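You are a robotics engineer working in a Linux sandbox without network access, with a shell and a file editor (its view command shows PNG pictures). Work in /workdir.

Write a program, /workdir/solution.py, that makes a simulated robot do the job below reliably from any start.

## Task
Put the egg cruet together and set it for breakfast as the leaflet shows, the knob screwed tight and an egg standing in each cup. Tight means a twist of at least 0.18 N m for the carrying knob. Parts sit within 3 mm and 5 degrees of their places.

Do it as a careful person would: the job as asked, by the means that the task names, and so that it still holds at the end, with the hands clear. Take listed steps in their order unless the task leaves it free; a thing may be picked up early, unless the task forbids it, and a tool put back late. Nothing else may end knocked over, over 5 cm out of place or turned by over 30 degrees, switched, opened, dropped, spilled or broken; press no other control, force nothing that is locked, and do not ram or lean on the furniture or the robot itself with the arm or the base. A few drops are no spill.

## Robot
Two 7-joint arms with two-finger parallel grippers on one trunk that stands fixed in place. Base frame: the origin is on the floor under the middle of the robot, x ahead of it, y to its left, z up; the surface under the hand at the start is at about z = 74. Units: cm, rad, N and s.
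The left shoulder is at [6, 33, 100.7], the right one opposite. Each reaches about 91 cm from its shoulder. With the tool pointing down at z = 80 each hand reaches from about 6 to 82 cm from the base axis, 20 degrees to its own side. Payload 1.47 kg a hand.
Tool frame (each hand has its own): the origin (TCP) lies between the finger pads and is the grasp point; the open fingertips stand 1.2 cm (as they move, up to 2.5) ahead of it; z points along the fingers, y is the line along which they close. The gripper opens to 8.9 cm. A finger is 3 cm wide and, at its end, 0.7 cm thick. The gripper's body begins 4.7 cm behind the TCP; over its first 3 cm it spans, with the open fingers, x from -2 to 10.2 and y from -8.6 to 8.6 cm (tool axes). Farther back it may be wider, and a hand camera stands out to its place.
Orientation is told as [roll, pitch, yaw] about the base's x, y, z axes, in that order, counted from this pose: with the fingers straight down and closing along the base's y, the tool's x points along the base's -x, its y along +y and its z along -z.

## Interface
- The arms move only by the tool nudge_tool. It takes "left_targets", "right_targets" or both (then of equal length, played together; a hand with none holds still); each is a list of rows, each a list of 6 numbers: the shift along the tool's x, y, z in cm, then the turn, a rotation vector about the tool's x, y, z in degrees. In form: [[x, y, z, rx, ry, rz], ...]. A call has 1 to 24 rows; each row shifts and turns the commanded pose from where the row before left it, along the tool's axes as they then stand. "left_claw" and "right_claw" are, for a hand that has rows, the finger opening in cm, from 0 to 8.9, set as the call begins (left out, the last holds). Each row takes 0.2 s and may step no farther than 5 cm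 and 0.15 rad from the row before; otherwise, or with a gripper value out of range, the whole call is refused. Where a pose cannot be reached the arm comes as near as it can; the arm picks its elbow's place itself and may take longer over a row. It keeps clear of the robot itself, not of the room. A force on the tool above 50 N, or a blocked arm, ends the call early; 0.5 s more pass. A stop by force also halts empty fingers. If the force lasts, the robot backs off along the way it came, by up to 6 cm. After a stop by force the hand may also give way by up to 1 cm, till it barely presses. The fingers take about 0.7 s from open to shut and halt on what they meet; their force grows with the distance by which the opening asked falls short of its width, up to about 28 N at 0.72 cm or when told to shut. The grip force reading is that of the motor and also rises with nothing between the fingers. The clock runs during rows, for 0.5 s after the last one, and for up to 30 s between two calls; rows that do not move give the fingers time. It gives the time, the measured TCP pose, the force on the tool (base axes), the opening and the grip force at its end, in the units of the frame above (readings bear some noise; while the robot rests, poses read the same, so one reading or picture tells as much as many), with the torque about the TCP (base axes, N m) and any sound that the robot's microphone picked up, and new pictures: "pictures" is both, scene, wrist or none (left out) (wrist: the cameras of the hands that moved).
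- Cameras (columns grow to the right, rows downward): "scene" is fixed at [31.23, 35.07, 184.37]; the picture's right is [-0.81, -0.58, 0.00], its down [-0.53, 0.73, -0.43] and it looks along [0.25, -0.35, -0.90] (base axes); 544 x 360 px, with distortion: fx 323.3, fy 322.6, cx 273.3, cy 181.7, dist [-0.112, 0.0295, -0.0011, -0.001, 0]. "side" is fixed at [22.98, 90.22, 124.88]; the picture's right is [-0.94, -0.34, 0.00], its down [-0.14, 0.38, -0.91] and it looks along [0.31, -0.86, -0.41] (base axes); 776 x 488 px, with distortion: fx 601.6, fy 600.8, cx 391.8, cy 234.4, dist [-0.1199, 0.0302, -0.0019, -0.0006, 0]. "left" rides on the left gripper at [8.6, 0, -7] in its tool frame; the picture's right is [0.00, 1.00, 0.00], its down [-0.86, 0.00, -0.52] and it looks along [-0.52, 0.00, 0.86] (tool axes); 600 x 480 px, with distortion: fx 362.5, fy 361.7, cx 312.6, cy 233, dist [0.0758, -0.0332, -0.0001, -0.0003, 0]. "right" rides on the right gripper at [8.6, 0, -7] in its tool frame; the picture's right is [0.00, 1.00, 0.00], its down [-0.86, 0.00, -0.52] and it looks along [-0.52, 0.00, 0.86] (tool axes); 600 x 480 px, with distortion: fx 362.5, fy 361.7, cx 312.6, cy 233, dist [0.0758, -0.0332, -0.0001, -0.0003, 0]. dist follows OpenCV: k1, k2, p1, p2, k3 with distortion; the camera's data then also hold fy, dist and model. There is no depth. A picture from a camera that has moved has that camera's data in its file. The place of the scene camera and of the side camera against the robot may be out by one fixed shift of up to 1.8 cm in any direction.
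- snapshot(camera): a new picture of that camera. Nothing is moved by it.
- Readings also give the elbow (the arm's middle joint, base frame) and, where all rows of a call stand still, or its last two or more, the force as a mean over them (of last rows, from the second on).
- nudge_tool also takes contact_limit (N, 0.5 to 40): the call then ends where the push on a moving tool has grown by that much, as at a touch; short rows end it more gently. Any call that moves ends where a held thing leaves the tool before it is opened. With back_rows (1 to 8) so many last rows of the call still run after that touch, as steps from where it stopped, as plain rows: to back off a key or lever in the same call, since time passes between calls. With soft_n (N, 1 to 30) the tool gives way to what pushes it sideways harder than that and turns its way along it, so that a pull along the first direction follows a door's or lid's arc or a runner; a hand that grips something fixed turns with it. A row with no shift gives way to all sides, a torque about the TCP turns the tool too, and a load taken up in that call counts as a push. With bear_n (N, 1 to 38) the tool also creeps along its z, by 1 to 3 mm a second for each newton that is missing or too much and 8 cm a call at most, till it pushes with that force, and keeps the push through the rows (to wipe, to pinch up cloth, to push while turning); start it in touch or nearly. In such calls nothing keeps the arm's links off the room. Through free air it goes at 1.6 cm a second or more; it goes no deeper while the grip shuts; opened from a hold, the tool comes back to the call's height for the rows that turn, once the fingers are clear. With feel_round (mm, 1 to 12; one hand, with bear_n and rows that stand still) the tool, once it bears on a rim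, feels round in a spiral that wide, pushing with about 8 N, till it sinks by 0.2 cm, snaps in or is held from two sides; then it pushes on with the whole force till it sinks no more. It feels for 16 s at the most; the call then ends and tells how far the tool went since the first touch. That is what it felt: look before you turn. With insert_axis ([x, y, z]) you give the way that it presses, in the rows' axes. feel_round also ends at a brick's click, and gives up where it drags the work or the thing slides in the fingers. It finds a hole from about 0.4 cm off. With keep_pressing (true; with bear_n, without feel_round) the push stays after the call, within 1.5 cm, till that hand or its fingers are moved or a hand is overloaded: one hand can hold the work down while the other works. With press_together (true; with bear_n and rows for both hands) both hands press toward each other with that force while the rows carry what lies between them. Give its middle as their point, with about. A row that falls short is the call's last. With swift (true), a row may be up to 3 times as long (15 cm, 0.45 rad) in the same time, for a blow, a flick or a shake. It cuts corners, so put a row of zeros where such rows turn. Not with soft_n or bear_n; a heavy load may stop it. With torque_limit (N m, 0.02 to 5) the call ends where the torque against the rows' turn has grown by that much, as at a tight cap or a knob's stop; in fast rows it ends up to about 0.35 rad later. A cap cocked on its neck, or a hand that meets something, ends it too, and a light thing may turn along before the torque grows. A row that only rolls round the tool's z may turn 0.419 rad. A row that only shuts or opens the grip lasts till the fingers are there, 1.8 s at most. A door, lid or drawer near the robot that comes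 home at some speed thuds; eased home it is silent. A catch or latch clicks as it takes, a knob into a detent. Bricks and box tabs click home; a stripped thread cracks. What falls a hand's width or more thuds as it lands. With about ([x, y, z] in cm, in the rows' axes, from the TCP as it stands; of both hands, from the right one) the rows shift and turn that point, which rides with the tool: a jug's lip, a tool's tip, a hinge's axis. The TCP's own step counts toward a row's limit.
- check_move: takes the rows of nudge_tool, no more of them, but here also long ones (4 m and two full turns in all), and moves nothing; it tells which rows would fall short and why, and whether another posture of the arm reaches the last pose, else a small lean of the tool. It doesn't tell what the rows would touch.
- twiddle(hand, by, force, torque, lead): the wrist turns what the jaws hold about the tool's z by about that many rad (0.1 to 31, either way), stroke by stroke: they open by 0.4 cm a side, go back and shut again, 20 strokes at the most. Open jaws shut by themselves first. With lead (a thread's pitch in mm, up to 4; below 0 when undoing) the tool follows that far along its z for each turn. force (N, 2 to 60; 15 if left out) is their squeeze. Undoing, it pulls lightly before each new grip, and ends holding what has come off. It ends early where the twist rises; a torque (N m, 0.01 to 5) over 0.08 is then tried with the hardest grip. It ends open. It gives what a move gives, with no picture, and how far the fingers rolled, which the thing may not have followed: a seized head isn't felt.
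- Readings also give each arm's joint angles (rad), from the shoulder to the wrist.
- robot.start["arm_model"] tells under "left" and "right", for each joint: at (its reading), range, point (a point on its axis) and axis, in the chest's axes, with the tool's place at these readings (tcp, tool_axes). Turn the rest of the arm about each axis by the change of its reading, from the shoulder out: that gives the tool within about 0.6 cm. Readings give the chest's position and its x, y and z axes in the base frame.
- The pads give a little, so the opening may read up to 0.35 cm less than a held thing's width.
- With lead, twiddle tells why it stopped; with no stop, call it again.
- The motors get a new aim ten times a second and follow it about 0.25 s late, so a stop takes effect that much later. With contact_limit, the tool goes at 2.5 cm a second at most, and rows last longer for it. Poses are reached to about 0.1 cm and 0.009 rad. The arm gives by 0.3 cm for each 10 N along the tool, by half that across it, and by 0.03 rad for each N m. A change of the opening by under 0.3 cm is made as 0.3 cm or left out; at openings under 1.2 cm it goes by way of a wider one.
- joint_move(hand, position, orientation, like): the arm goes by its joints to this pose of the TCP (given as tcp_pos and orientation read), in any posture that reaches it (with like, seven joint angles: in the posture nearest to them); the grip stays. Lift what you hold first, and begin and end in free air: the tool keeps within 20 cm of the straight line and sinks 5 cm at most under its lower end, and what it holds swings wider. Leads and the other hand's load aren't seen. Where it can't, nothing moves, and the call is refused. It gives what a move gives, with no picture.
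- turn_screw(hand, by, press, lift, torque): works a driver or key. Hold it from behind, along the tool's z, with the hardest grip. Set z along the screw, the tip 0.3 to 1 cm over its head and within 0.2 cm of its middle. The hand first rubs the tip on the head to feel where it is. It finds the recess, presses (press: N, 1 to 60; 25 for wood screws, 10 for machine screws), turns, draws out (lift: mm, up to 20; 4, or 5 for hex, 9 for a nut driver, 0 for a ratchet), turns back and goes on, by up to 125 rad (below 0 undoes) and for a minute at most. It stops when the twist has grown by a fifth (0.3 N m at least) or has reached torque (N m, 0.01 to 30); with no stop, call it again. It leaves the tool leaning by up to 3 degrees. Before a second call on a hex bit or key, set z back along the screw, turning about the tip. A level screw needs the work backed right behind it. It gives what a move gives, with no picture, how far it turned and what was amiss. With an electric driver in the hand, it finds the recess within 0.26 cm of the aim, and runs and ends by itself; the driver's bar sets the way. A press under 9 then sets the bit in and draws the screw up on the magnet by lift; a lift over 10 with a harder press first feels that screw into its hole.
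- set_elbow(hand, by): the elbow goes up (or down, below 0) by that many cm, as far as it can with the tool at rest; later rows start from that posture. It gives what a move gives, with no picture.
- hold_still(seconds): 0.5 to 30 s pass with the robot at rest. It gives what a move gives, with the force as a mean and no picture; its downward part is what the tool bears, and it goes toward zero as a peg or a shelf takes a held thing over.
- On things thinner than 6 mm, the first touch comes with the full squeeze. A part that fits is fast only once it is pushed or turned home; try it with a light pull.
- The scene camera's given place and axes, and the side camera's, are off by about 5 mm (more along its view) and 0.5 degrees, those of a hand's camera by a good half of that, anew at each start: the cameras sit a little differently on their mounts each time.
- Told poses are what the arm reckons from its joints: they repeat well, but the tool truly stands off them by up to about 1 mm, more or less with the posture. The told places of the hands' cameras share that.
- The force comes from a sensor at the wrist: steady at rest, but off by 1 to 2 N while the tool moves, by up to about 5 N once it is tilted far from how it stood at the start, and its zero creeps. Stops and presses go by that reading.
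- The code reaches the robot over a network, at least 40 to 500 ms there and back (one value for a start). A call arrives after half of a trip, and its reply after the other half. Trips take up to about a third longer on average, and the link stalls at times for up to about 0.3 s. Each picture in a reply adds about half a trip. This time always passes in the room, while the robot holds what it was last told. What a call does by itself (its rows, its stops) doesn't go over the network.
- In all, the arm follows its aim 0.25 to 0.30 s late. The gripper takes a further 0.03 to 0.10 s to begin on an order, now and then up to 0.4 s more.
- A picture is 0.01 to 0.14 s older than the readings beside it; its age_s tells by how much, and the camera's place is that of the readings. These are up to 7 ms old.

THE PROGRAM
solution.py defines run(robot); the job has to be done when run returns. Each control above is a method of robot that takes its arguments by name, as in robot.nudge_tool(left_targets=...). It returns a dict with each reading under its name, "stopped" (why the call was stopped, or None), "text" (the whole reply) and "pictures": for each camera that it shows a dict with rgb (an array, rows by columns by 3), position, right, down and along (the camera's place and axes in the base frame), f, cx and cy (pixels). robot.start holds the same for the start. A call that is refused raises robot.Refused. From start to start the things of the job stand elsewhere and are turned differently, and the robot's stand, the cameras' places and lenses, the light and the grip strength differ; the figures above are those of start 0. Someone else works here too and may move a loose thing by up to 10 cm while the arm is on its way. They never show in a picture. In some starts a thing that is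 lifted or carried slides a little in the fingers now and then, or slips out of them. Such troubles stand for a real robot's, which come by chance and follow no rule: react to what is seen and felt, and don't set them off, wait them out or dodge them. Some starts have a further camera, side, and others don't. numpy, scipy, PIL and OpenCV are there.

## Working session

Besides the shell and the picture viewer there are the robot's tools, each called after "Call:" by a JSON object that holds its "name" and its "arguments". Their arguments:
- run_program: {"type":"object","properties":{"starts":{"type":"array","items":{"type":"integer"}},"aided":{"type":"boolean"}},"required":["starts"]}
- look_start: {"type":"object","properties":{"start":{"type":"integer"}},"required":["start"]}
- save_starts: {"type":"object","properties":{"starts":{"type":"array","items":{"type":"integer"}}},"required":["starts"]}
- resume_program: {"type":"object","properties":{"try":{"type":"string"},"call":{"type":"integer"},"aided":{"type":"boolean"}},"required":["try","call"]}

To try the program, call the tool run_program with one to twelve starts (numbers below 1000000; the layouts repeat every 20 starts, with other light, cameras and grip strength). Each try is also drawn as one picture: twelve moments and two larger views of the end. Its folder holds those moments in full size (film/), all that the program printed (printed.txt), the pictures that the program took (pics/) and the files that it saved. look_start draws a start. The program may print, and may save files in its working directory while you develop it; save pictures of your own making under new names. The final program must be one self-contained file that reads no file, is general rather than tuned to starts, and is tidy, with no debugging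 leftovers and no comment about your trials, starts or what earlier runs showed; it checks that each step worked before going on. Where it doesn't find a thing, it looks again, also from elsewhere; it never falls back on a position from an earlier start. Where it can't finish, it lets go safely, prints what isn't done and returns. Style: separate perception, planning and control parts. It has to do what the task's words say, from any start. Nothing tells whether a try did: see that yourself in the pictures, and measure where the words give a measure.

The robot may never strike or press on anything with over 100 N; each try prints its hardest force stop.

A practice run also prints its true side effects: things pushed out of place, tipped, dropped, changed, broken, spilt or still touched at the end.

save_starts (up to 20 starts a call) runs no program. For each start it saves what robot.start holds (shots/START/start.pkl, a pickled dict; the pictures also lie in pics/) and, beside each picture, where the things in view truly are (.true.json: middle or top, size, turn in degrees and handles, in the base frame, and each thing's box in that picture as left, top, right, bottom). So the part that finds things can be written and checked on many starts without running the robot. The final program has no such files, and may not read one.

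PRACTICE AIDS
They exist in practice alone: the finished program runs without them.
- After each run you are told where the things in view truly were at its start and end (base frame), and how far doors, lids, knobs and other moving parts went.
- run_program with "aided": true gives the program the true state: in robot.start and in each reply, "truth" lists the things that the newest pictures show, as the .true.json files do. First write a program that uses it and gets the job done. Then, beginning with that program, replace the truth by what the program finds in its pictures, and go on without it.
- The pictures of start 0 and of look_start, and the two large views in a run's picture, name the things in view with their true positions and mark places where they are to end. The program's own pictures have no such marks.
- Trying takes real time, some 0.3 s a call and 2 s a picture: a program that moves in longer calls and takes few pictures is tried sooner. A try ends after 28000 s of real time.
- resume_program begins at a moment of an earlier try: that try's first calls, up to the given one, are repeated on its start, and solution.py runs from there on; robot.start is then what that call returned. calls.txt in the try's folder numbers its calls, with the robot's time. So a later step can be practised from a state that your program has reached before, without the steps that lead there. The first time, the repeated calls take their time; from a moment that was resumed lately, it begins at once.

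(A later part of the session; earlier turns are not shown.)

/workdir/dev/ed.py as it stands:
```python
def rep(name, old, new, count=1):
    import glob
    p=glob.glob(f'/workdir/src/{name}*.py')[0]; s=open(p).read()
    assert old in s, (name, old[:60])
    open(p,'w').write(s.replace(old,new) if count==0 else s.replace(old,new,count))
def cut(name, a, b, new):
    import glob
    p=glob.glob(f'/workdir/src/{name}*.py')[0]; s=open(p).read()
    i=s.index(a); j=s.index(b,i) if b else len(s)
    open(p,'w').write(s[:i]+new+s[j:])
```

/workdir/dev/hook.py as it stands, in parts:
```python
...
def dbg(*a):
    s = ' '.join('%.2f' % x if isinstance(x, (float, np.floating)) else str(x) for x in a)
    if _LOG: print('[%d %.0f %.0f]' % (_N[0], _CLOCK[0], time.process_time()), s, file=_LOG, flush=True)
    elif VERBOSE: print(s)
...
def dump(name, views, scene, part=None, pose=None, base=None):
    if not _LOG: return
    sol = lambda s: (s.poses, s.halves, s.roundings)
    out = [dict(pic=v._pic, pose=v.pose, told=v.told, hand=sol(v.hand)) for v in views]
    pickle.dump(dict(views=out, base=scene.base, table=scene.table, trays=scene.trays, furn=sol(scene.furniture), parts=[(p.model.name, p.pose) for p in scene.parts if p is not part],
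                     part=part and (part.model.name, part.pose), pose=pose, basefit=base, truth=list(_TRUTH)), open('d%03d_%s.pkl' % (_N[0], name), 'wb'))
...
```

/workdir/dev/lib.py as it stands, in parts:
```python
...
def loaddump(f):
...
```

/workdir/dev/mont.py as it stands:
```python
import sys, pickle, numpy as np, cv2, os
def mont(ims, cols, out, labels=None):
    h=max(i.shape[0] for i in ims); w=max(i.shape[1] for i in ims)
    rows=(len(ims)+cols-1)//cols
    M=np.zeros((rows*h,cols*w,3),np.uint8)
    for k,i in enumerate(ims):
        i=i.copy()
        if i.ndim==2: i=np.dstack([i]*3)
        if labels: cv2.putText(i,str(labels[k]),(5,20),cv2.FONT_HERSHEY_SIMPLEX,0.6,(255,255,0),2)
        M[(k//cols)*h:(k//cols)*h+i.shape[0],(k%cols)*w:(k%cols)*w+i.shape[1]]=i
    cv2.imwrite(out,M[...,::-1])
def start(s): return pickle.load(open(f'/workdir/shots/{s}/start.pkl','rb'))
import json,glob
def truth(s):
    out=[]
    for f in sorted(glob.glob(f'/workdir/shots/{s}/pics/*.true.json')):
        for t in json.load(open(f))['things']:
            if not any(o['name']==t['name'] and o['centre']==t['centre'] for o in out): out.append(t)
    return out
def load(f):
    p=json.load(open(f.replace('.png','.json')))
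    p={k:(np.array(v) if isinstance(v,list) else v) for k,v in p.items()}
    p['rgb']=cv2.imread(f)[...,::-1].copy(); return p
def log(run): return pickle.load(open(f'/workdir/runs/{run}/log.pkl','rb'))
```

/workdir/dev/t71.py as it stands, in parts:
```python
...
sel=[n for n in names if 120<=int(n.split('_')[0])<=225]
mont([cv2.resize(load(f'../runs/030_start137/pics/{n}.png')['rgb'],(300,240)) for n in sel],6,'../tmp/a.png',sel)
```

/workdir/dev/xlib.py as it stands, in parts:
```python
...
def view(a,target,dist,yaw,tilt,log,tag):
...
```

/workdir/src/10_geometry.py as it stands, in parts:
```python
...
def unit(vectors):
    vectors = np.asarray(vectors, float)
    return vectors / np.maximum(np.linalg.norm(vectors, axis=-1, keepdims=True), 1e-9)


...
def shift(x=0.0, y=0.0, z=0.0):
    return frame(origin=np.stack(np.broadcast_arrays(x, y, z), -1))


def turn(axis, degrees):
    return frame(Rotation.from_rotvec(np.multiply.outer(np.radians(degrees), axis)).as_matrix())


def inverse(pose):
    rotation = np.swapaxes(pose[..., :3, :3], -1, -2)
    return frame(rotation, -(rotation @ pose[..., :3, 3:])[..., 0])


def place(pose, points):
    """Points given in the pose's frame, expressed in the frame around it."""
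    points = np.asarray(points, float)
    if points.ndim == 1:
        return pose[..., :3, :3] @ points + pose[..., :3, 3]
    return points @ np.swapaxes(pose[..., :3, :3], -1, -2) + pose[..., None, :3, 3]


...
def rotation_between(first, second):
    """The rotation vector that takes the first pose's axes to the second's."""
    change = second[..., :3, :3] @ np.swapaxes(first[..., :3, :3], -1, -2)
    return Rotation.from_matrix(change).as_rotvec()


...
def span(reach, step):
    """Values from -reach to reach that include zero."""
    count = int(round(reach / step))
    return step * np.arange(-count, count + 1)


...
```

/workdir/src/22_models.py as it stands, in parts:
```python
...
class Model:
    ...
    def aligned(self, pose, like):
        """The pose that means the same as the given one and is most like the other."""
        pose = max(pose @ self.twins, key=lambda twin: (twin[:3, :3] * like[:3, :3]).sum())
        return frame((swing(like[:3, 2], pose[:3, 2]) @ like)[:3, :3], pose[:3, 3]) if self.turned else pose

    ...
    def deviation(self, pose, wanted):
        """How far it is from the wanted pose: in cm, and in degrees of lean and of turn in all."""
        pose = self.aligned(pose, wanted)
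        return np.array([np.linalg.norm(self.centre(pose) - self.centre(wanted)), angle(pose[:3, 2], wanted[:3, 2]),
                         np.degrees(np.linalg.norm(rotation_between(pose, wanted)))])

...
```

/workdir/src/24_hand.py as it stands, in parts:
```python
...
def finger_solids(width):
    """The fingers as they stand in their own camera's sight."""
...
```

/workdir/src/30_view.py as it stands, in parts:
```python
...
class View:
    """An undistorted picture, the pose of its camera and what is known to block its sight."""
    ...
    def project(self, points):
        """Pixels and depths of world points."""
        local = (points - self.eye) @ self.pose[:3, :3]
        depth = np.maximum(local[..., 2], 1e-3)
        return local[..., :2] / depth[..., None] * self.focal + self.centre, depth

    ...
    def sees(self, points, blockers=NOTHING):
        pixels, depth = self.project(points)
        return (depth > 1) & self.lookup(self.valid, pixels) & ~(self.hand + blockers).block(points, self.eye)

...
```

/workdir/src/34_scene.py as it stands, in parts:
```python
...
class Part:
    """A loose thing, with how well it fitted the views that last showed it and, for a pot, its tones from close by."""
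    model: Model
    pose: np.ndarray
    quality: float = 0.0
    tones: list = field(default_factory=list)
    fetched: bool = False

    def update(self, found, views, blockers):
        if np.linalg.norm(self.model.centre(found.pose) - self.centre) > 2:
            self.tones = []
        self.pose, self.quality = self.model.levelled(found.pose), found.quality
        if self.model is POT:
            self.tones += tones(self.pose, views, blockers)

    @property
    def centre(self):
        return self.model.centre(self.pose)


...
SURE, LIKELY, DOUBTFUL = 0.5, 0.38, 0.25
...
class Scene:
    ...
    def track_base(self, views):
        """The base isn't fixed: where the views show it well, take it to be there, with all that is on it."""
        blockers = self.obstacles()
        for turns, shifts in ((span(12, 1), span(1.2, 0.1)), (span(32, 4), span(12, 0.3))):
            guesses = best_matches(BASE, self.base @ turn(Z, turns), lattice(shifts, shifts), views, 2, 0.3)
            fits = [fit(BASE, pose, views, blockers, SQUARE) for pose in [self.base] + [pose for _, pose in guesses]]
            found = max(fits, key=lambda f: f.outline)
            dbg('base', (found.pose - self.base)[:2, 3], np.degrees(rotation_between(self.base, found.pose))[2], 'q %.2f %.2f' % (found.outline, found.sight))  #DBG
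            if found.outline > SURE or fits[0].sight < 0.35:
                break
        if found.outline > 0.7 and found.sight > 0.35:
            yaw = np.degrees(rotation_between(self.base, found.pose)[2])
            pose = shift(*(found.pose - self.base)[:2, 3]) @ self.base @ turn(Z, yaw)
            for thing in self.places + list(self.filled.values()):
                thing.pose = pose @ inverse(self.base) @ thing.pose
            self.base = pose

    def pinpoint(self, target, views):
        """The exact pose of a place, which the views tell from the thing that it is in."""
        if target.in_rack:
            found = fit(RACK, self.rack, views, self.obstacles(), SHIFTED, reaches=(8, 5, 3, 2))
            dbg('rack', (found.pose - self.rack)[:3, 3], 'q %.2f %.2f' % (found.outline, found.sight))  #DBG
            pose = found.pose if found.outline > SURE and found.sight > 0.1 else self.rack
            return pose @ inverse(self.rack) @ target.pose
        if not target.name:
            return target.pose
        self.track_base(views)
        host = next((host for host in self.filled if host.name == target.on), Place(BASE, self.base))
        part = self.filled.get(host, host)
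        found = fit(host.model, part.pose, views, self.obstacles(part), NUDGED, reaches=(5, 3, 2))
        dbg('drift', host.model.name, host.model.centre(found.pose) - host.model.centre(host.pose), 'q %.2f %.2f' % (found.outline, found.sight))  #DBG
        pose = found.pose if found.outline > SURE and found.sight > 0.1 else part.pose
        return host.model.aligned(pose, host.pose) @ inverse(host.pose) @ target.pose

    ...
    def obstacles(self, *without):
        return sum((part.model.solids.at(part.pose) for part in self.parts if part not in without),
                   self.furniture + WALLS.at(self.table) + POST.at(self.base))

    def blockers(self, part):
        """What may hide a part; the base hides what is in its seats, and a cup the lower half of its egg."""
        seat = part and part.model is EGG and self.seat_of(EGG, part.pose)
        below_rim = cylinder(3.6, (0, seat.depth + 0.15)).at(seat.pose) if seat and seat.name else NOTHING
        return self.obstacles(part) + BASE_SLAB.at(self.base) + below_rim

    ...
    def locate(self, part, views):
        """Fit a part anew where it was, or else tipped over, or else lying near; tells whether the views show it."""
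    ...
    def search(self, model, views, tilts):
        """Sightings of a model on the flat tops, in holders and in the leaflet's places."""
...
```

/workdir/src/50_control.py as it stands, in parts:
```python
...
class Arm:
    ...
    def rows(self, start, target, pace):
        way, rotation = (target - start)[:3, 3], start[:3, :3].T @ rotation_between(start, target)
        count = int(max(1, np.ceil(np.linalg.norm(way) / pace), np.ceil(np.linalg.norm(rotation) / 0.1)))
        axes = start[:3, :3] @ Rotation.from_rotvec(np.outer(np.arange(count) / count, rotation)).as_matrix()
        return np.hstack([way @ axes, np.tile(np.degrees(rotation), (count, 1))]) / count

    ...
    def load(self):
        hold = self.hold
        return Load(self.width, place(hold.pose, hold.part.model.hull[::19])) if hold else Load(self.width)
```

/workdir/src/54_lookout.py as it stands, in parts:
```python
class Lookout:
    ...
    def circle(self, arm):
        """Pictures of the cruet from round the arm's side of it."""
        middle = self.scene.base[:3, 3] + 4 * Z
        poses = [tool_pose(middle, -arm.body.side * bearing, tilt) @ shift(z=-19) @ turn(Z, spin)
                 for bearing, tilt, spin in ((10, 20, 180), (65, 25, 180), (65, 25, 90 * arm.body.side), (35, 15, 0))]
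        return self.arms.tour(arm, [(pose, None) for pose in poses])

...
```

View /workdir/tmp/a.png

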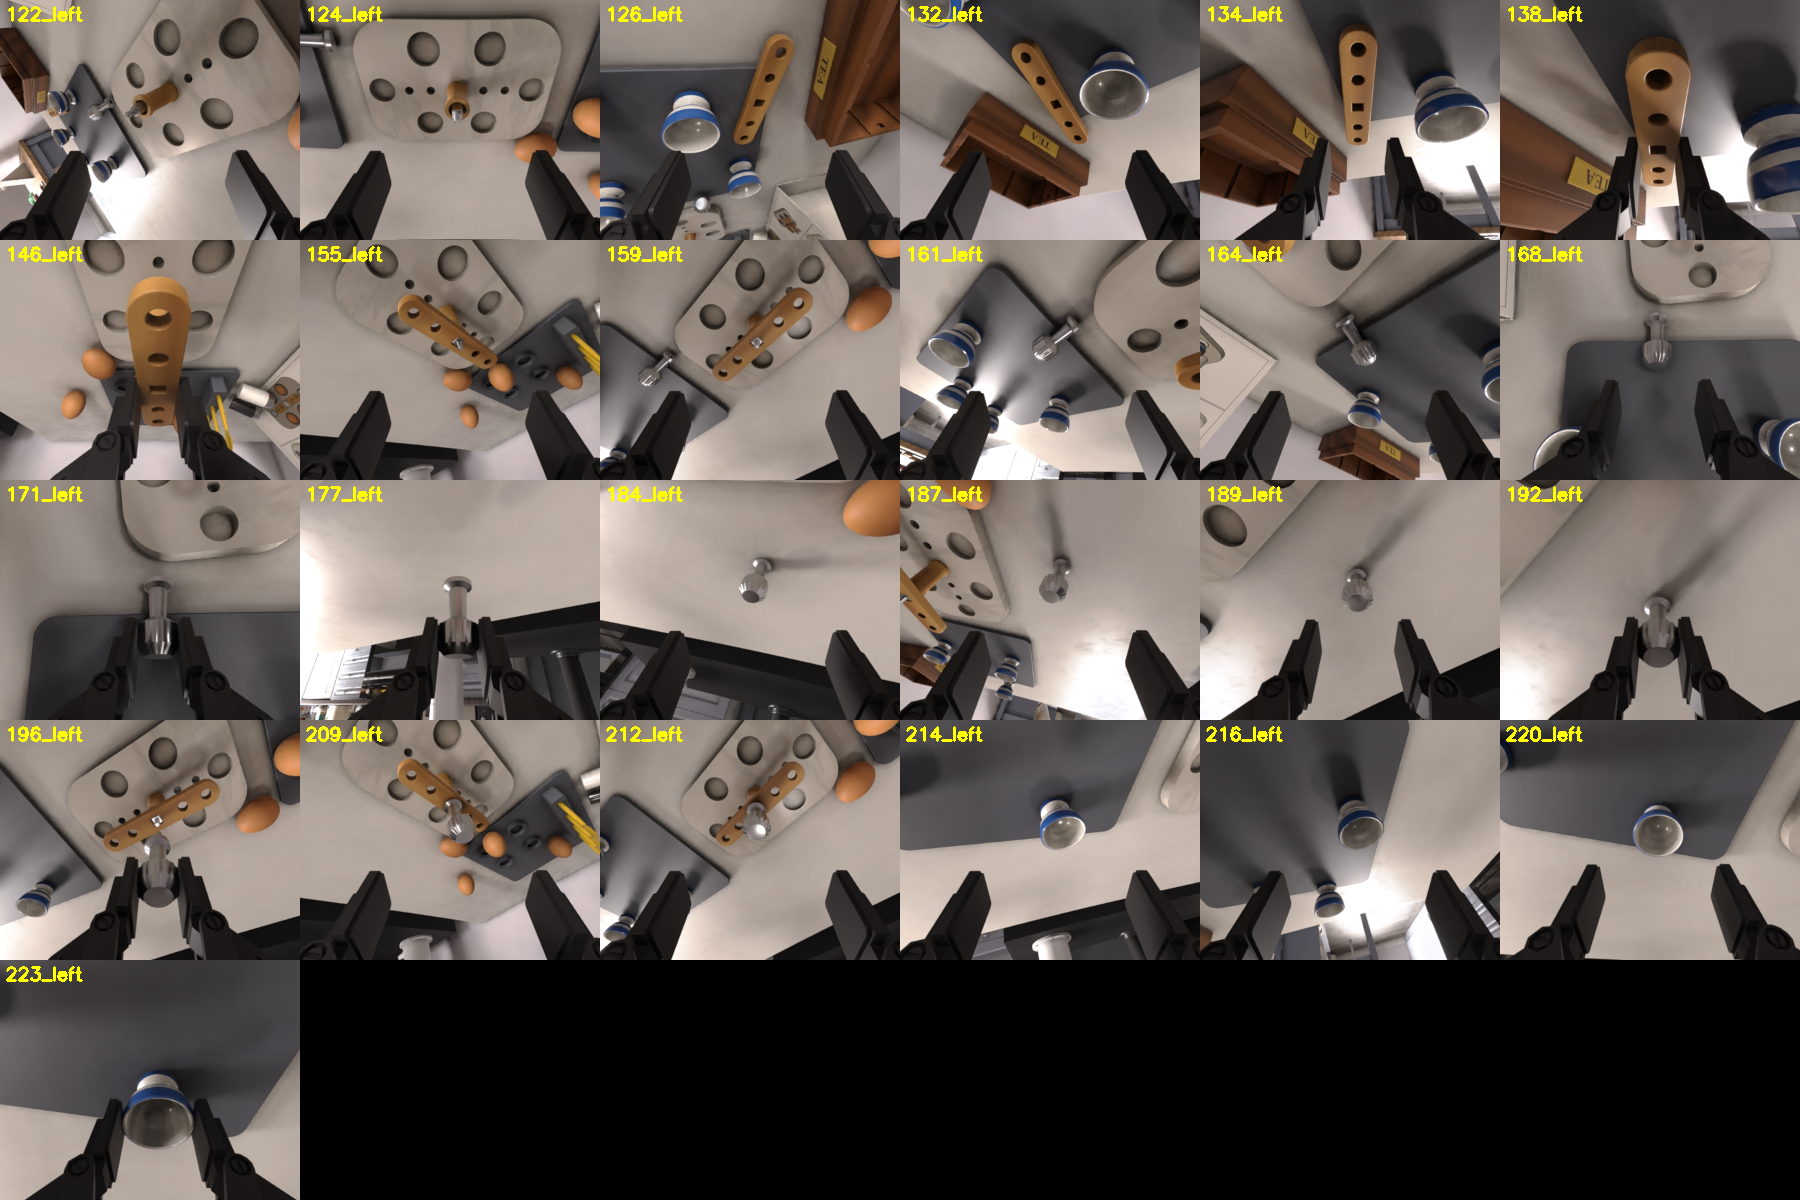

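```bash
cd /workdir/dev; cat > t72.py <<'E'
from lib import *
ref={}
for f in sorted(glob.glob('../runs/031_start137/d*_aim.pkl')):
    views,sc,part,d=loaddump(f); v=views[0]
    hand='left' if np.linalg.norm((inverse(v.told)@v.pose)[:3,3]-[-0.13,-0.09,-0.26])<0.05 else 'right'
    ref[hand]=(inverse(v.told)@v.pose, v.told[:3,3]-v._pic['position'])
def V(n,w=8.9):
    v=View(load(f'../runs/030_start137/pics/{n}.png'),*ref[n.split('_')[1]]); v.hand=finger_solids(w).at(v.told@inverse(CAMERA)); return v
sc.parts=[p for p in sc.parts if p.model in (COLUMN,BAR)]
bar=[p for p in sc.parts if p.model is BAR][0]; goal=sc.places[1]
for names in (('155_left','159_left'),('209_left','212_left')):
    vs=[V(n) for n in names]
    bar.pose=goal.pose.copy()
    sc.locate(bar,vs)
    p=BAR.aligned(bar.pose,goal.pose)
    print(names,(p-goal.pose)[:3,3],np.degrees(rotation_between(goal.pose,p)),BAR.deviation(p,goal.pose))
    f=fit(BAR,goal.pose,vs,sc.blockers(bar),reaches=(8,6,4,3,2)); print('free',(f.pose-goal.pose)[:3,3],np.degrees(rotation_between(goal.pose,f.pose)),f.quality)
    f=fit(BAR,goal.pose,vs,sc.blockers(bar),SQUARE); print('square',(f.pose-goal.pose)[:3,3],np.degrees(rotation_between(goal.pose,f.pose)),f.quality)
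E
python t72.py; cd ..; for f in runs/02[2-8]_*/log.txt runs/031*/log.txt; do echo -n "$(echo $f | cut -d/ -f2) "; grep -h "deviation spoon bar" $f | tail -1 | sed 's/.*deviation spoon bar//'; done | tr -s ' ' | paste - - 
```

```text
locate spoon bar [63.31  7.64 80.97] t3 h176 q 0.77 1.00 2.0 ERR [-0.09  0.04 -0.13] truth tilt 0
('155_left', '159_left') [ 0.009  0.021 -0.124] [-0.13  -2.645  0.329] [0.127 2.649 2.669]
free [ 0.009  0.021 -0.124] [-0.13  -2.645  0.329] 0.7709088351295192
square [ 0.006  0.014 -0.003] [-0.006 -0.028  0.297] 0.6882061329506706
tipped [63.32  7.63 81.1 ] t0 h97 0.50 [63.32  7.63 81.1 ] t0 h98 0.50
locate spoon bar [63.32  7.63 81.1 ] t0 h97 q 0.61 0.74 2.0 ERR [-0.08  0.03 -0.  ] truth tilt 0
('209_left', '212_left') [-0.011  0.013 -0.002] [ 0.043 -0.046  0.201] [0.017 0.063 0.21 ]
free [-0.063 -0.004  0.047] [-0.3   11.383  0.308] 0.4435224571442568
square [-0.012  0.012 -0.002] [-0.018 -0.003  0.21 ] 0.5003845037743591
022_start60 [0.02 0.04 0.04] [ 0.02 -0.02 -0. ]	022_start62 [0.04 0.05 0.32] [ 0. 0.04 -0. ]
022_start69 [0.04 0.03 0.1 ] [ 0.03 -0.02 -0. ]	022_start71 [0.05 0.07 0.4 ] [ 0.01 0.05 -0. ]
022_start73 [0.02 0.01 0.26] [-0.02 -0.01 -0. ]	022_start75 [0.06 0.06 0.08] [-0.06 -0. -0. ]
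023_start61 [0.06 0.04 0.05] [-0.03 -0.05 -0. ]	023_start63 [0.05 0.02 0.5 ] [-0.03 0.04 -0. ]
023_start64 [0.02 0.03 0.12] [ 0.02 0.01 -0. ]	023_start66 [0.04 0.09 0.11] [-0.01 -0.04 -0. ]
023_start70 [0.03 0.04 0.1 ] [ 0.02 0.02 -0. ]	023_start71 [0.05 0.06 0.35] [ 0.01 0.05 -0. ]
024_start83 [0.03 0.02 0.17] [-0.03 -0.01 -0. ]	024_start85 [0.04 0.01 0.43] [-0.04 0. -0. ]
024_start87 [0.02 0.07 0.24] [ 0. 0.02 -0. ]	024_start94 [0.05 0.03 0.07] [-0.05 -0.01 -0. ]
024_start96 [0.05 0.07 0.24] [-0.05 -0.01 -0. ]	024_start97 [0.04 0.04 0.36] [ 0.03 0.03 -0. ]
025_start84 [0.04 0.05 0.16] [ 0.01 0.04 -0. ]	025_start88 [0.07 0.05 0.38] [-0.06 -0.01 -0. ]
025_start89 [0.03 0.08 0.36] [-0.01 -0.03 -0. ]	025_start92 [0.04 0.04 0.19] [ 0.02 0.03 -0. ]
025_start98 [0.06 0.07 0.16] [-0.06 -0.02 -0. ]	025_start99 [0.05 0.04 0.06] [-0.03 -0.04 -0. ]
026_start100 [0.06 0.04 0.27] [-0.02 0.06 -0. ]	026_start101 [0.07 0.06 0.07] [-0.05 -0.04 -0. ]
026_start102 [0.02 0.02 0.23] [-0.02 0. -0. ]	026_start106 [0.04 0.08 0.46] [ 0. -0.04 -0. ]
026_start110 [0.04 0.02 0.28] [-0.01 0.04 -0. ]	026_start118 [0.06 0.02 0.02] [-0.05 -0.03 -0. ]
027_start103 [0.07 0.06 0.12] [-0.05 0.05 -0. ]	027_start111 [0.07 0.03 0.25] [-0.05 0.05 -0. ]
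027_start113 [0.07 0.07 0.08] [-0.06 -0.04 -0. ]	027_start115 [0.02 0.05 0.37] [ 0.01 -0.02 -0. ]
027_start116 [0.03 0.05 0.13] [-0. -0.03 -0. ]	027_start117 [0.01 0.06 0.62] [-0. 0.01 -0. ]
028_start500 [0.05 0.03 0.33] [ 0.02 0.05 -0. ]	028_start501 [0.04 0.05 0.07] [ 0. -0.04 -0. ]
028_start502 [0.06 0.03 0.34] [-0.06 -0.02 -0. ]	028_start503 [0.06 0.08 0.22] [ 0.02 0.06 -0. ]
028_start504 [0.01 0.01 0.03] [ 0.01 0. -0. ]	028_start505 [0.05 0.02 0.21] [-0.05 -0.01 -0. ]
031_start126 [0.02 0.04 0.06] [ 0.02 -0.01 -0. ]	031_start137 [0.01 0.08 0.08] [ 0.01 0.01 -0. ]
```

```bash
cd /workdir; sed -n 1,75p src/10_geometry.py; sed -n 1,60p src/20_shapes.py; cat dev/ed.py
```

```text
# ======================================================================================
# Geometry
# ======================================================================================

X, Y, Z = np.eye(3)


def unit(vectors):
    vectors = np.asarray(vectors, float)
    return vectors / np.maximum(np.linalg.norm(vectors, axis=-1, keepdims=True), 1e-9)


def frame(rotation=np.eye(3), origin=(0, 0, 0)):
    """Poses from rotations and origins, which broadcast against each other."""
    rotation, origin = np.asarray(rotation, float), np.asarray(origin, float)
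    pose = np.zeros(np.broadcast_shapes(rotation.shape[:-2], origin.shape[:-1]) + (4, 4))
    pose[..., :3, :3], pose[..., :3, 3], pose[..., 3, 3] = rotation, origin, 1
    return pose


def shift(x=0.0, y=0.0, z=0.0):
    return frame(origin=np.stack(np.broadcast_arrays(x, y, z), -1))


def turn(axis, degrees):
    return frame(Rotation.from_rotvec(np.multiply.outer(np.radians(degrees), axis)).as_matrix())


def inverse(pose):
    rotation = np.swapaxes(pose[..., :3, :3], -1, -2)
    return frame(rotation, -(rotation @ pose[..., :3, 3:])[..., 0])


def place(pose, points):
    """Points given in the pose's frame, expressed in the frame around it."""
    points = np.asarray(points, float)
    if points.ndim == 1:
        return pose[..., :3, :3] @ points + pose[..., :3, 3]
    return points @ np.swapaxes(pose[..., :3, :3], -1, -2) + pose[..., None, :3, 3]


def products(first, second):
    """Every pose of the first set followed by every pose of the second."""
    return (np.reshape(first, (-1, 1, 4, 4)) @ np.reshape(second, (1, -1, 4, 4))).reshape(-1, 4, 4)


def moved(pose, step, pivot):
    """The pose after a shift step[:3] and a turn step[3:] about the pivot."""
    change = Rotation.from_rotvec(step[3:]).as_matrix()
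    return frame(change, pivot + step[:3] - change @ pivot) @ pose


def rotation_between(first, second):
    """The rotation vector that takes the first pose's axes to the second's."""
    change = second[..., :3, :3] @ np.swapaxes(first[..., :3, :3], -1, -2)
    return Rotation.from_matrix(change).as_rotvec()


def angle(first, second):
    return np.degrees(np.arccos(np.clip((unit(first) * unit(second)).sum(-1), -1, 1)))


def swing(source, target):
    """The smallest turn that takes one direction to another."""
    return turn(unit(np.cross(source, target) + 1e-9 * Y), angle(source, target))


def span(reach, step):
    """Values from -reach to reach that include zero."""
    count = int(round(reach / step))
    return step * np.arange(-count, count + 1)


def lattice(xs, ys, zs=(0.0,)):
    return np.stack(np.meshgrid(xs, ys, zs, indexing="ij"), -1).reshape(-1, 3)
# ======================================================================================
# Models: what the things look like and the room they take
# ======================================================================================
# A shape tells, for eyes given in its own frame, the edges that a camera sees there:
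# points, tangents and which of them show.


class Lathe:
    """A turned shape: a profile of (radius, height) points and the rings that show on it."""

    def __init__(self, profile, rings=(), step=0.3):
        self.profile = np.array(profile, float)
        samples, normals = [], []
        for start, end in zip(self.profile, self.profile[1:]):
            count = max(1, int(round(np.linalg.norm(end - start) / step)))
            samples += [start + (end - start) * (k + 0.5) / count for k in range(count)]
            normals += [unit([end[1] - start[1], start[0] - end[0]])] * count
        self.samples, self.normals = np.array(samples), np.array(normals)
        circles = [rounded_outline(radius, radius, radius, step) for radius, _ in rings]
        self.ring_points = np.concatenate([np.zeros((0, 3))] + [c[0] + r[1] * Z for c, r in zip(circles, rings)])
        self.ring_tangents = np.cross(Z, np.concatenate([np.zeros((0, 3))] + [c[1] for c in circles]))

    def radius(self, heights):
        return np.interp(heights, self.profile[:, 1], self.profile[:, 0], left=0, right=0)

    def edges(self, eyes):
        (radius, height), (outward, upward) = np.tile(self.samples.T, 2), np.tile(self.normals.T, 2)
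        cosine = (radius - upward * (eyes[:, 2:] - height) / np.maximum(outward, 1e-3)) \
            / np.maximum(np.hypot(eyes[:, :1], eyes[:, 1:2]), 1e-3)
        bearing = np.arctan2(eyes[:, 1:2], eyes[:, :1]) \
            + np.repeat([1, -1], len(self.samples)) * np.arccos(np.clip(cosine, -1, 1))
        radial = np.stack([np.cos(bearing), np.sin(bearing), 0 * bearing], -1)
        points = radial * radius[:, None] + np.outer(height, Z)
        tangents = unit(np.cross(radial * outward[:, None] + np.outer(upward, Z), eyes[:, None] - points))
        repeat = (len(eyes), 1, 1)
        points = np.concatenate([points, np.tile(self.ring_points, repeat)], 1)
        tangents = np.concatenate([tangents, np.tile(self.ring_tangents, repeat)], 1)
        exists = np.concatenate([np.abs(cosine) < 1, np.ones((len(eyes), len(self.ring_points)), bool)], 1)
        return points, tangents, exists & ~self.hides(points, eyes)

    def hides(self, points, eyes):
        steps = np.array([0.1, 0.25, 0.5, 0.8, 1.2, 1.7, 2.3, 3.0, 3.8, 4.7])
        probes = points + steps[:, None, None, None] * unit(eyes[:, None] - points)
        return (np.hypot(probes[..., 0], probes[..., 1]) < self.radius(probes[..., 2]) - 0.02).any(0)


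class Ovoid:
    """A smooth egg shape on the z axis; taper narrows its top, flatness squashes it along x."""

    def __init__(self, radius, bottom, top, taper=0.0, flatness=1.0, count=48):
        latitude = np.linspace(-np.pi / 2, np.pi / 2, 91)
        self.centre = Z * (bottom + top) / 2
        self.radii = radius * np.cos(latitude) * (1 - taper * np.sin(latitude))
        self.heights = (top - bottom) / 2 * np.sin(latitude)
        self.slopes = np.arctan2(-np.gradient(self.radii), np.gradient(self.heights))
        self.scale = np.array([flatness, 1, 1])
        self.bearings = np.linspace(0, 2 * np.pi, count, endpoint=False)[:, None]

    def edges(self, eyes):
        eyes = ((eyes - self.centre) / self.scale)[:, None]
def rep(name, old, new, count=1):
    import glob
    p=glob.glob(f'/workdir/src/{name}*.py')[0]; s=open(p).read()
    assert old in s, (name, old[:60])
    open(p,'w').write(s.replace(old,new) if count==0 else s.replace(old,new,count))
def cut(name, a, b, new):
    import glob
    p=glob.glob(f'/workdir/src/{name}*.py')[0]; s=open(p).read()
    i=s.index(a); j=s.index(b,i) if b else len(s)
    open(p,'w').write(s[:i]+new+s[j:])
```

```bash
cd /workdir/dev; cat > e55.py <<'E'
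from ed import *
rep('10_', '''def angle(first, second):''', '''def slid(pose, toward):
    """The pose after only the level shift and the turn about its z that lead toward another one."""
    return shift(*(toward - pose)[:2, 3]) @ pose @ turn(Z, np.degrees(rotation_between(pose, toward)[2]))


def angle(first, second):''')
rep('34_', '''            yaw = np.degrees(rotation_between(self.base, found.pose)[2])
            pose = shift(*(found.pose - self.base)[:2, 3]) @ self.base @ turn(Z, yaw)
''', '''            pose = slid(self.base, found.pose)
''')
cut('34_', '''        found = fit(host.model, part.pose, views, self.obstacles(part), NUDGED''', '''
    @property
    def level(self):''', '''        level = slid(host.pose, host.model.aligned(part.pose, host.pose))
        found = fit(host.model, level, views, self.obstacles(part), NUDGED, reaches=(5, 3, 2))
        dbg('drift', host.model.name, host.model.centre(found.pose) - host.model.centre(host.pose), 'q %.2f %.2f' % (found.outline, found.sight))  #DBG
        pose = found.pose if found.outline > SURE and found.sight > 0.1 else level
        return pose @ inverse(host.pose) @ target.pose
''')
rep('34_', '''"""The exact pose of a place, which the views tell from the thing that it is in."""''', '''"""The exact pose of a place, which the views tell from the thing that it is in; that thing sits level."""''')
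E
python e55.py; sed -n 68,88p ../src/34_scene.py
cat > t73.py <<'E'
from lib import *
import re,os
cases=[]
for f in sorted(glob.glob('../runs/02[2-8]_*/log.txt')+glob.glob('../runs/031*/log.txt')):
    L=open(f).read().split('\n')
    for i,l in enumerate(L):
        if '] drift spoon bar' in l:
            n=int(l[1:].split()[0]); p=os.path.dirname(f)+'/d%03d_aim.pkl'%n
            if not os.path.exists(p): continue
            nxt=[]
            for m in L[i+1:i+14]:
                if re.search(r'\] (aim|plan|locate|TROUBLE|way down)',m): break
                g=re.search(r'\] (lowered|pushed|felt) \[([^\]]*)\]',m)
                if g: nxt.append((g.group(1),np.array(g.group(2).split(),float)))
            slid_=any('SLID' in m and m.startswith('[%d '%n) for m in L[i-4:i])
            if nxt: cases.append((p,nxt,slid_))
pickle.dump(cases,open('../tmp/cases.pkl','wb'))
print(len(cases), sum(c[1][0][1][2]>3 for c in cases), 'slid',sum(c[2] for c in cases),'slid&miss',sum(c[2] and c[1][0][1][2]>3 for c in cases))
E
python t73.py
```

```text
    def pinpoint(self, target, views):
        """The exact pose of a place, which the views tell from the thing that it is in; that thing sits level."""
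        if target.in_rack:
            found = fit(RACK, self.rack, views, self.obstacles(), SHIFTED, reaches=(8, 5, 3, 2))
            dbg('rack', (found.pose - self.rack)[:3, 3], 'q %.2f %.2f' % (found.outline, found.sight))  #DBG
            pose = found.pose if found.outline > SURE and found.sight > 0.1 else self.rack
            return pose @ inverse(self.rack) @ target.pose
        if not target.name:
            return target.pose
        self.track_base(views)
        host = next((host for host in self.filled if host.name == target.on), Place(BASE, self.base))
        part = self.filled.get(host, host)
        level = slid(host.pose, host.model.aligned(part.pose, host.pose))
        found = fit(host.model, level, views, self.obstacles(part), NUDGED, reaches=(5, 3, 2))
        dbg('drift', host.model.name, host.model.centre(found.pose) - host.model.centre(host.pose), 'q %.2f %.2f' % (found.outline, found.sight))  #DBG
        pose = found.pose if found.outline > SURE and found.sight > 0.1 else level
        return pose @ inverse(host.pose) @ target.pose

    @property
    def level(self):
173 21 slid 19 slid&miss 5
```

```bash
cd /workdir/dev; cat > t74.py <<'E'
from lib import *
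cases=pickle.load(open('../tmp/cases.pkl','rb'))
def tip_offset(view,pose):
    """shift square to the spoon's axis that brings the believed end onto the yellow end in the picture"""
    toward=unit(np.cross(pose[:3,2],np.cross(view.eye-pose[:3,3],pose[:3,2])))
    side=np.cross(pose[:3,2],toward)
    ball=place(pose,0.33*Z); ray=unit(ball-view.eye); along=unit(np.cross(ray,side)); along*=np.sign(along@toward)
    res=0.03; us=span(1.5,res); ws=np.arange(-1.6,1.3,res)
    P=ball+ws[:,None,None]*along+us[None,:,None]*side
    im=cv2.remap(view.image,view.project(P)[0].astype(np.float32),None,cv2.INTER_LINEAR)
    r,g,b=np.moveaxis((im+4)/(view.white+4),2,0)
    yel=np.log(g/b)-1.2*np.log(r/g)
    return im,yel,us,ws,along@toward,view.sees(P.reshape(-1,3)).reshape(P.shape[:2])
ims=[];labs=[]
sel=[c for c in cases if c[1][0][1][2]>3]+[c for c in cases if c[1][0][1][2]<=3][::6]
for p,nxt,s in sel[:48]:
    views,sc,part,d=loaddump(p); v=views[0]
    im,yel,us,ws,k,ok=tip_offset(v,d['pose'])
    y=np.clip((yel+0.3)*200,0,255); out=np.hstack([np.clip(im,0,255),np.dstack([y]*3)]).astype(np.uint8)[::-1].copy()
    out[~np.hstack([ok,ok])[::-1]]//=2
    r0=len(ws)-1-int(1.6/0.03)
    for c in (50,151): cv2.circle(out,(c,r0),11,(255,0,0),1)
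    ims.append(cv2.resize(out,None,fx=1.5,fy=1.5)); labs.append(('M' if nxt[0][1][2]>3 else '')+('s' if s else '')+p.split('/')[2][9:]+'.'+p.split('/')[3][1:4])
mont(ims,6,'../tmp/a.png',labs)
E
python t74.py
```

```text
(no output)
```

View /workdir/tmp/a.png

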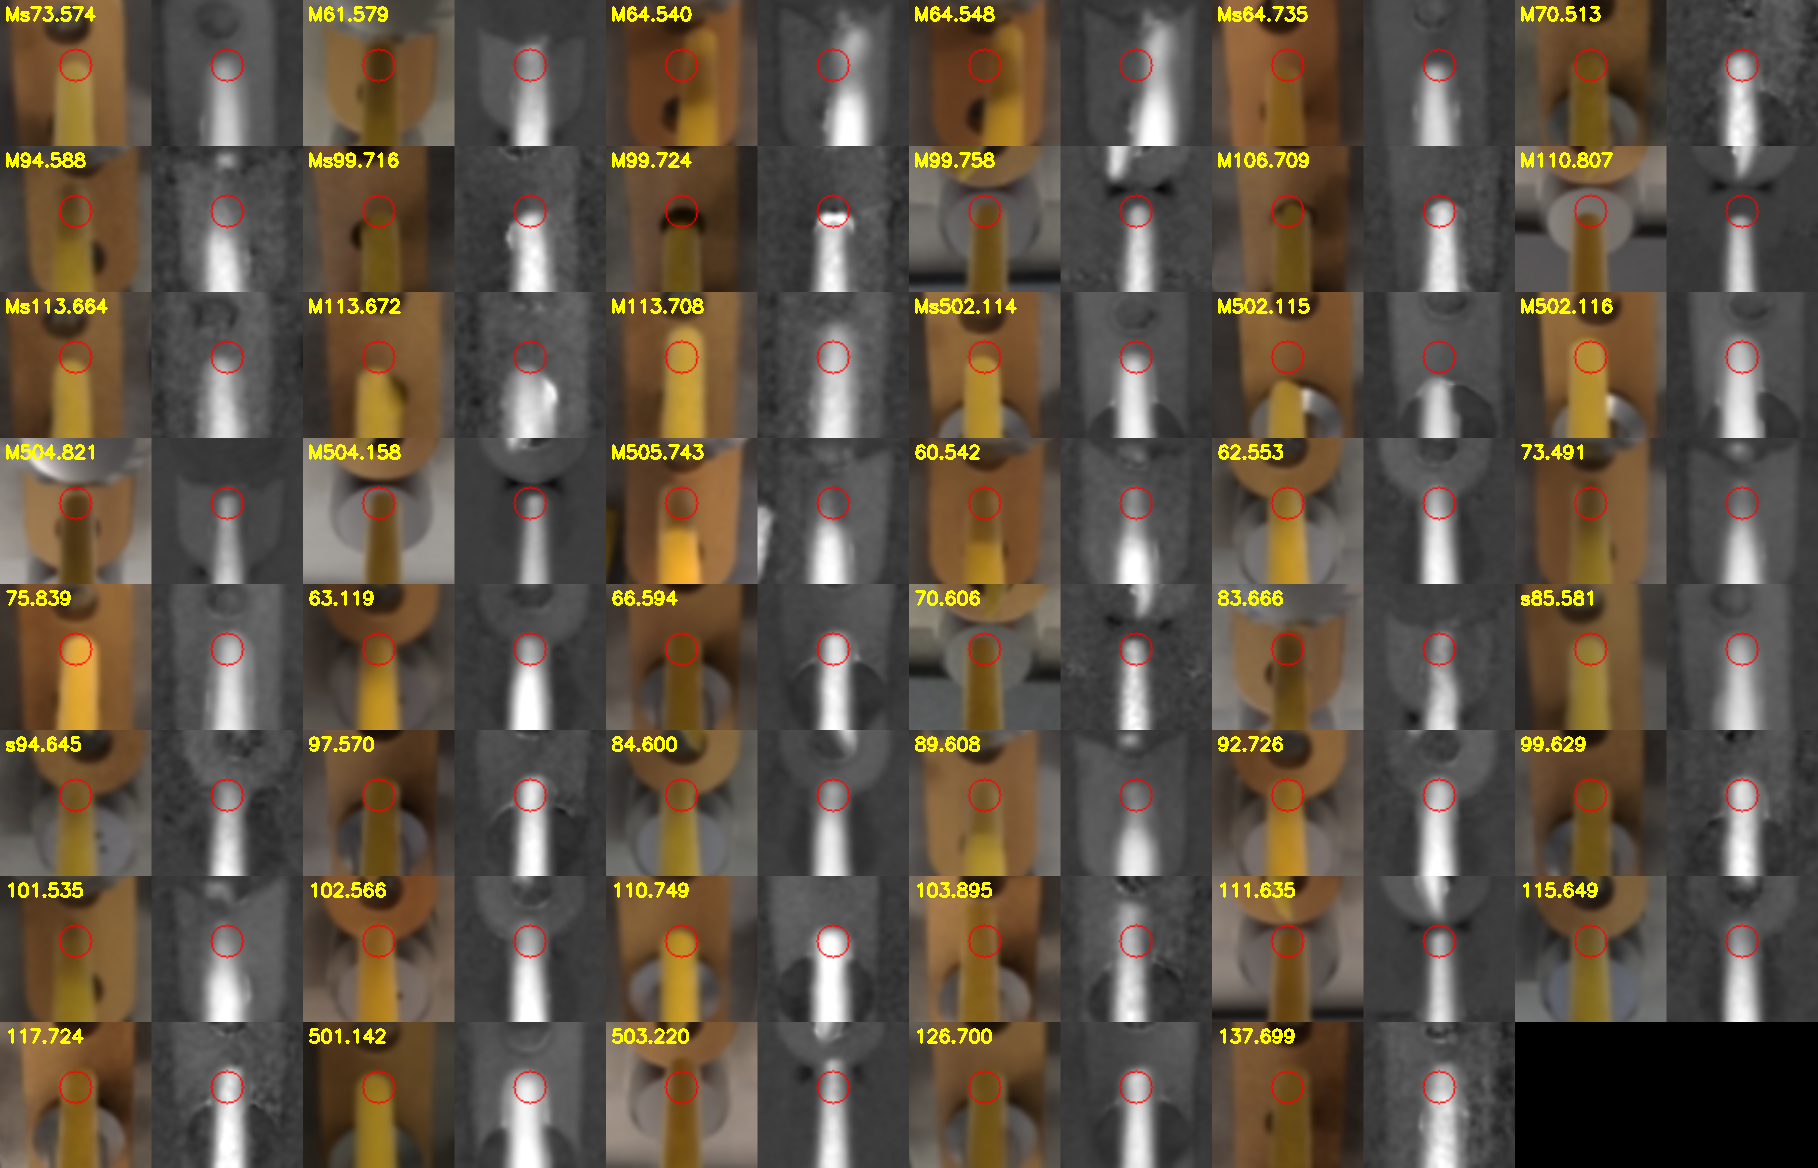

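```bash
cd /workdir/dev; cat > t75.py <<'E'
from lib import *
cases=pickle.load(open('../tmp/cases.pkl','rb'))
def spoon_end(view,pose):
    ball=place(pose,SPOON_RADIUS*Z); ray=unit(ball-view.eye)
    side=unit(np.cross(ray,pose[:3,2])); ahead=np.cross(ray,side)
    ahead*=-np.sign(ahead@pose[:3,2])
    us,ws=np.meshgrid(span(1.6,0.04),span(1.6,0.04))
    points=ball+us[...,None]*side+ws[...,None]*ahead
    im=cv2.remap(view.image,view.project(points)[0].astype(np.float32),None,cv2.INTER_LINEAR)
    r,g,b=np.moveaxis(np.log((np.maximum(im,0)+4)/(view.white+4)),2,0)
    yel=(g-b-1.2*(r-g)).astype(np.float32)
    def spot(u,w,s=0.09): 
        return cv2.warpAffine(cv2.GaussianBlur(yel,(0,0),s/0.04),np.array([[1,0,u/0.04],[0,1,w/0.04]]),yel.shape,flags=cv2.WARP_INVERSE_MAP|cv2.INTER_LINEAR,borderMode=cv2.BORDER_REPLICATE)
    inside=np.min([spot(0,0.13),spot(-0.15,-0.1),spot(0.15,-0.1),spot(0,-0.5)],0)
    outside=np.max([spot(0,0.53),spot(-0.4,0.4),spot(0.4,0.4),spot(-0.56,0),spot(0.56,0)],0)
    flank=np.maximum(spot(-0.56,0.7),spot(0.56,0.7))
    score=inside-outside-2*np.maximum(spot(0,0.7)-flank,0)
    score[(np.abs(us)>0.8)|(np.abs(ws)>0.9)]=-1
    k=np.unravel_index(score.argmax(),score.shape)
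    return us[k],ws[k],score[k],im,yel,side,ahead,view.sees(points[k][None]+0.5*ahead)[0]
ims=[];labs=[];rows=[]
for p,nxt,s in cases:
    views,sc,part,d=loaddump(p); v=views[0]
    u,w,score,im,yel,side,ahead,ok=spoon_end(v,d['pose'])
    miss=nxt[0][1][2]>3; name=('M' if miss else '')+('s' if s else '')+p.split('/')[2][9:]+'.'+p.split('/')[3][1:-8]
    rows.append((miss,u,w,score,ok))
    if miss or np.hypot(u,w)>0.2 or score<0.08 or not ok:
        off=u*side+w*ahead
        print('%-12s u %.2f w %.2f score %.2f'%(name,u,w,score),ok,'move tool by',-off[:2].round(2),[(a[0],b.round(2).tolist()) for a,b in nxt if a=='felt' or not miss][:1])
        y=np.clip((yel+0.3)*200,0,255); out=np.hstack([np.clip(im,0,255),np.dstack([y]*3)]).astype(np.uint8)[::-1].copy()
        out=cv2.resize(out,None,fx=1.8,fy=1.8)
        for c in (40,121): cv2.circle(out,(int((c+u/0.04)*1.8),int((40-w/0.04)*1.8)),15,(0,255,0),1)
        cv2.circle(out,(72,72),2,(255,0,0),1)
        ims.append(out); labs.append(name+' %.2f'%score)
R=np.array(rows,float); h=R[R[:,0]==0]
print('hits',len(h),'mean',h[:,1:3].mean(0),'sd',h[:,1:3].std(0),'score pct',np.percentile(h[:,3],[5,10,25,50,90]))
mont(ims[:60],6,'../tmp/a.png',labs)
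E
python t75.py
```

```text
60.642       u 0.00 w -0.40 score 0.03 True move tool by [-0.   -0.32] [('l', [-0.02, -0.04, -0.11])]
62.499       u -0.04 w -0.36 score 0.15 True move tool by [-0.04  0.33] [('l', [0.01, -0.05, -0.06])]
62.526       u -0.04 w -0.20 score 0.38 True move tool by [-0.04  0.18] [('l', [0.04, -0.09, -0.09])]
69.748       u -0.04 w -0.28 score 0.16 True move tool by [-0.04  0.25] [('l', [0.04, 0.01, -0.11])]
Ms73.574     u -0.04 w -0.32 score 0.30 True move tool by [-0.05  0.29] [('f', [-0.17, -0.01, 0.78])]
s75.755      u 0.12 w -0.88 score 0.24 True move tool by [0.14 0.81] [('l', [0.05, 0.02, -0.13])]
s75.782      u 0.04 w -0.20 score 0.47 True move tool by [0.04 0.18] [('l', [-0.09, -0.08, 0.62])]
61.545       u -0.04 w -0.20 score 0.15 True move tool by [-0.04  0.18] [('l', [0.09, 0.0, -0.1])]
M61.579      u 0.04 w 0.20 score 0.19 True move tool by [-0.04  0.17] [('f', [-0.12, 0.29, 0.74])]
s61.616      u -0.04 w -0.20 score 0.41 True move tool by [ 0.04 -0.17] [('l', [0.04, 0.04, -0.02])]
61.647       u -0.80 w 0.24 score -0.01 True move tool by [0.8 0.2] [('l', [-0.02, -0.06, -0.09])]
64.531       u 0.12 w 0.64 score 0.31 True move tool by [ 0.12 -0.59] [('l', [0.12, 0.02, 1.5])]
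M64.540      u 0.44 w 0.52 score 0.31 True move tool by [ 0.44 -0.47] [('f', [0.03, -0.34, 7.97])]
M64.548      u 0.48 w 0.56 score 0.31 True move tool by [ 0.48 -0.51] [('f', [0.02, -0.24, 7.83])]
Ms64.735     u -0.08 w -0.40 score 0.40 True move tool by [ 0.1  -0.35] [('f', [-0.17, -0.28, 0.6])]
64.979       u 0.08 w -0.24 score 0.25 True move tool by [-0.08 -0.2 ] [('l', [-0.02, -0.06, -0.03])]
M70.513      u -0.04 w -0.20 score 0.43 True move tool by [ 0.04 -0.17] []
71.904       u -0.04 w -0.88 score 0.16 True move tool by [-0.04  0.81] [('l', [0.03, -0.04, -0.06])]
71.935       u -0.08 w -0.16 score 0.07 True move tool by [ 0.08 -0.14] [('l', [0.11, -0.0, -0.06])]
83.698       u -0.08 w -0.20 score 0.38 True move tool by [-0.08  0.18] [('l', [-0.0, -0.02, -0.09])]
85.498       u -0.04 w -0.24 score 0.11 True move tool by [-0.04  0.22] [('l', [-0.02, 0.05, -0.09])]
87.524       u 0.00 w -0.52 score 0.17 True move tool by [0.01 0.48] [('l', [0.05, -0.06, -0.08])]
87.558       u -0.04 w -0.28 score 0.16 True move tool by [ 0.04 -0.25] [('l', [0.14, -0.02, -0.09])]
M94.588      u -0.08 w -0.16 score 0.15 True move tool by [-0.08  0.14] []
94.674       u -0.12 w -0.20 score 0.22 True move tool by [ 0.13 -0.17] [('l', [0.02, -0.01, -0.1])]
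96.926       u 0.04 w 0.20 score 0.21 True move tool by [-0.04  0.17] [('l', [-0.06, 0.04, -0.08])]
96.958       u -0.08 w -0.20 score 0.38 True move tool by [-0.08  0.18] [('l', [-0.03, -0.02, -0.12])]
97.671       u 0.04 w -0.28 score 0.41 True move tool by [-0.04 -0.22] [('l', [0.04, -0.06, -0.09])]
84.534       u -0.04 w -0.36 score 0.18 True move tool by [-0.03  0.33] [('l', [0.01, -0.04, -0.07])]
84.631       u 0.04 w -0.24 score 0.15 True move tool by [-0.04 -0.19] [('l', [0.04, -0.06, -0.08])]
s88.574      u 0.16 w -0.76 score 0.38 True move tool by [0.19 0.69] [('l', [0.01, 0.04, -0.1])]
89.608       u 0.00 w -0.24 score 0.15 True move tool by [-0.01  0.22] [('l', [0.05, 0.0, -0.09])]
92.660       u 0.08 w -0.28 score 0.22 True move tool by [0.08 0.26] [('l', [-0.01, 0.04, -0.19])]
92.694       u 0.00 w 0.20 score 0.07 True move tool by [0.   0.17] [('l', [0.04, -0.01, -0.09])]
Ms99.716     u 0.00 w -0.32 score 0.50 True move tool by [ 0.01 -0.26] [('f', [0.29, 0.09, 6.55])]
M99.724      u 0.00 w -0.24 score 0.51 True move tool by [ 0.01 -0.19] [('f', [-0.15, -0.6, 0.68])]
M99.758      u 0.04 w -0.16 score 0.37 True move tool by [-0.04 -0.13] [('f', [-0.17, -0.24, 0.72])]
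100.533      u 0.04 w -0.20 score 0.46 True move tool by [-0.04 -0.17] [('l', [-0.0, 0.04, -0.16])]
100.632      u 0.04 w -0.28 score 0.42 True move tool by [-0.04 -0.22] [('l', [-0.05, -0.09, -0.15])]
101.569      u 0.08 w 0.00 score 0.08 True move tool by [-0.08 -0.  ] [('l', [-0.04, -0.03, -0.06])]
101.632      u 0.08 w -0.28 score 0.42 True move tool by [-0.08 -0.23] [('l', [-0.05, -0.1, -0.07])]
102.509      u -0.04 w -0.24 score 0.10 True move tool by [-0.04  0.22] [('l', [0.03, 0.06, -0.09])]
s102.596     u -0.08 w -0.24 score 0.36 True move tool by [-0.1   0.21] [('l', [0.03, -0.07, -0.13])]
M106.709     u 0.08 w -0.16 score 0.50 True move tool by [-0.08 -0.12] []
106.740      u -0.24 w 0.16 score 0.28 True move tool by [-0.22 -0.18] [('l', [0.0, -0.05, 0.08])]
110.716      u -0.04 w -0.20 score 0.38 True move tool by [ 0.04 -0.17] [('l', [0.01, 0.01, -0.07])]
M110.807     u -0.04 w -0.48 score 0.36 True move tool by [ 0.04 -0.39] [('f', [-0.01, -0.47, -0.03])]
118.519      u 0.00 w -0.24 score 0.16 True move tool by [-0.    0.22] [('l', [0.01, -0.02, -0.09])]
103.895      u -0.16 w 0.40 score 0.29 True move tool by [0.16 0.34] [('l', [0.03, 0.07, 1.51])]
111.635      u 0.20 w -0.20 score 0.07 True move tool by [-0.2  -0.17] [('l', [0.06, -0.03, -0.1])]
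s113.577     u 0.08 w -0.32 score 0.13 True move tool by [0.09 0.29] [('l', [0.1, -0.05, -0.11])]
113.607      u -0.04 w -0.24 score 0.47 True move tool by [-0.04  0.21] [('l', [-0.0, 0.01, -0.13])]
Ms113.664    u -0.08 w -0.40 score 0.35 True move tool by [-0.09  0.36] [('f', [0.15, 0.19, 6.63])]
M113.672     u 0.08 w -0.68 score 0.33 True move tool by [0.07 0.59] [('f', [-0.15, 0.25, 0.69])]
M113.708     u 0.08 w 0.24 score 0.37 True move tool by [ 0.08 -0.22] [('f', [-0.01, -0.36, 0.7])]
115.595      u -0.04 w -0.20 score 0.11 True move tool by [-0.04  0.18] [('l', [-0.02, -0.0, -0.07])]
116.667      u -0.08 w -0.20 score 0.17 True move tool by [-0.08  0.18] [('l', [-0.07, 0.02, -0.12])]
s116.733     u -0.16 w -0.20 score 0.29 True move tool by [-0.16  0.18] [('l', [-0.07, 0.05, -0.06])]
117.759      u -0.04 w 0.20 score 0.13 True move tool by [0.04 0.17] [('l', [-0.05, -0.08, -0.09])]
Ms502.1147   u -0.08 w -0.32 score 0.46 True move tool by [-0.09  0.28] [('f', [-0.05, 0.15, 6.65])]
M502.1155    u -0.04 w -0.76 score 0.40 True move tool by [-0.06  0.66] [('f', [-0.07, -0.54, 6.58])]
M502.1165    u -0.04 w 0.00 score 0.36 True move tool by [-0.04 -0.  ] [('f', [-0.03, -0.61, -0.63])]
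M504.821     u 0.00 w -0.28 score 0.17 True move tool by [-0.   -0.23] [('f', [-0.13, -0.23, -0.01])]
M504.1586    u 0.12 w -0.04 score 0.14 True move tool by [-0.12 -0.03] [('f', [-0.07, 0.0, 0.01])]
M505.743     u 0.00 w -0.68 score 0.39 True move tool by [0.02 0.62] [('f', [0.03, -0.22, -0.29])]
126.887      u 0.04 w -0.24 score 0.25 True move tool by [-0.04 -0.19] [('l', [-0.01, -0.03, -0.09])]
hits 152 mean [-0.004 -0.091] sd [0.093 0.182] score pct [0.109 0.153 0.212 0.298 0.479]
```

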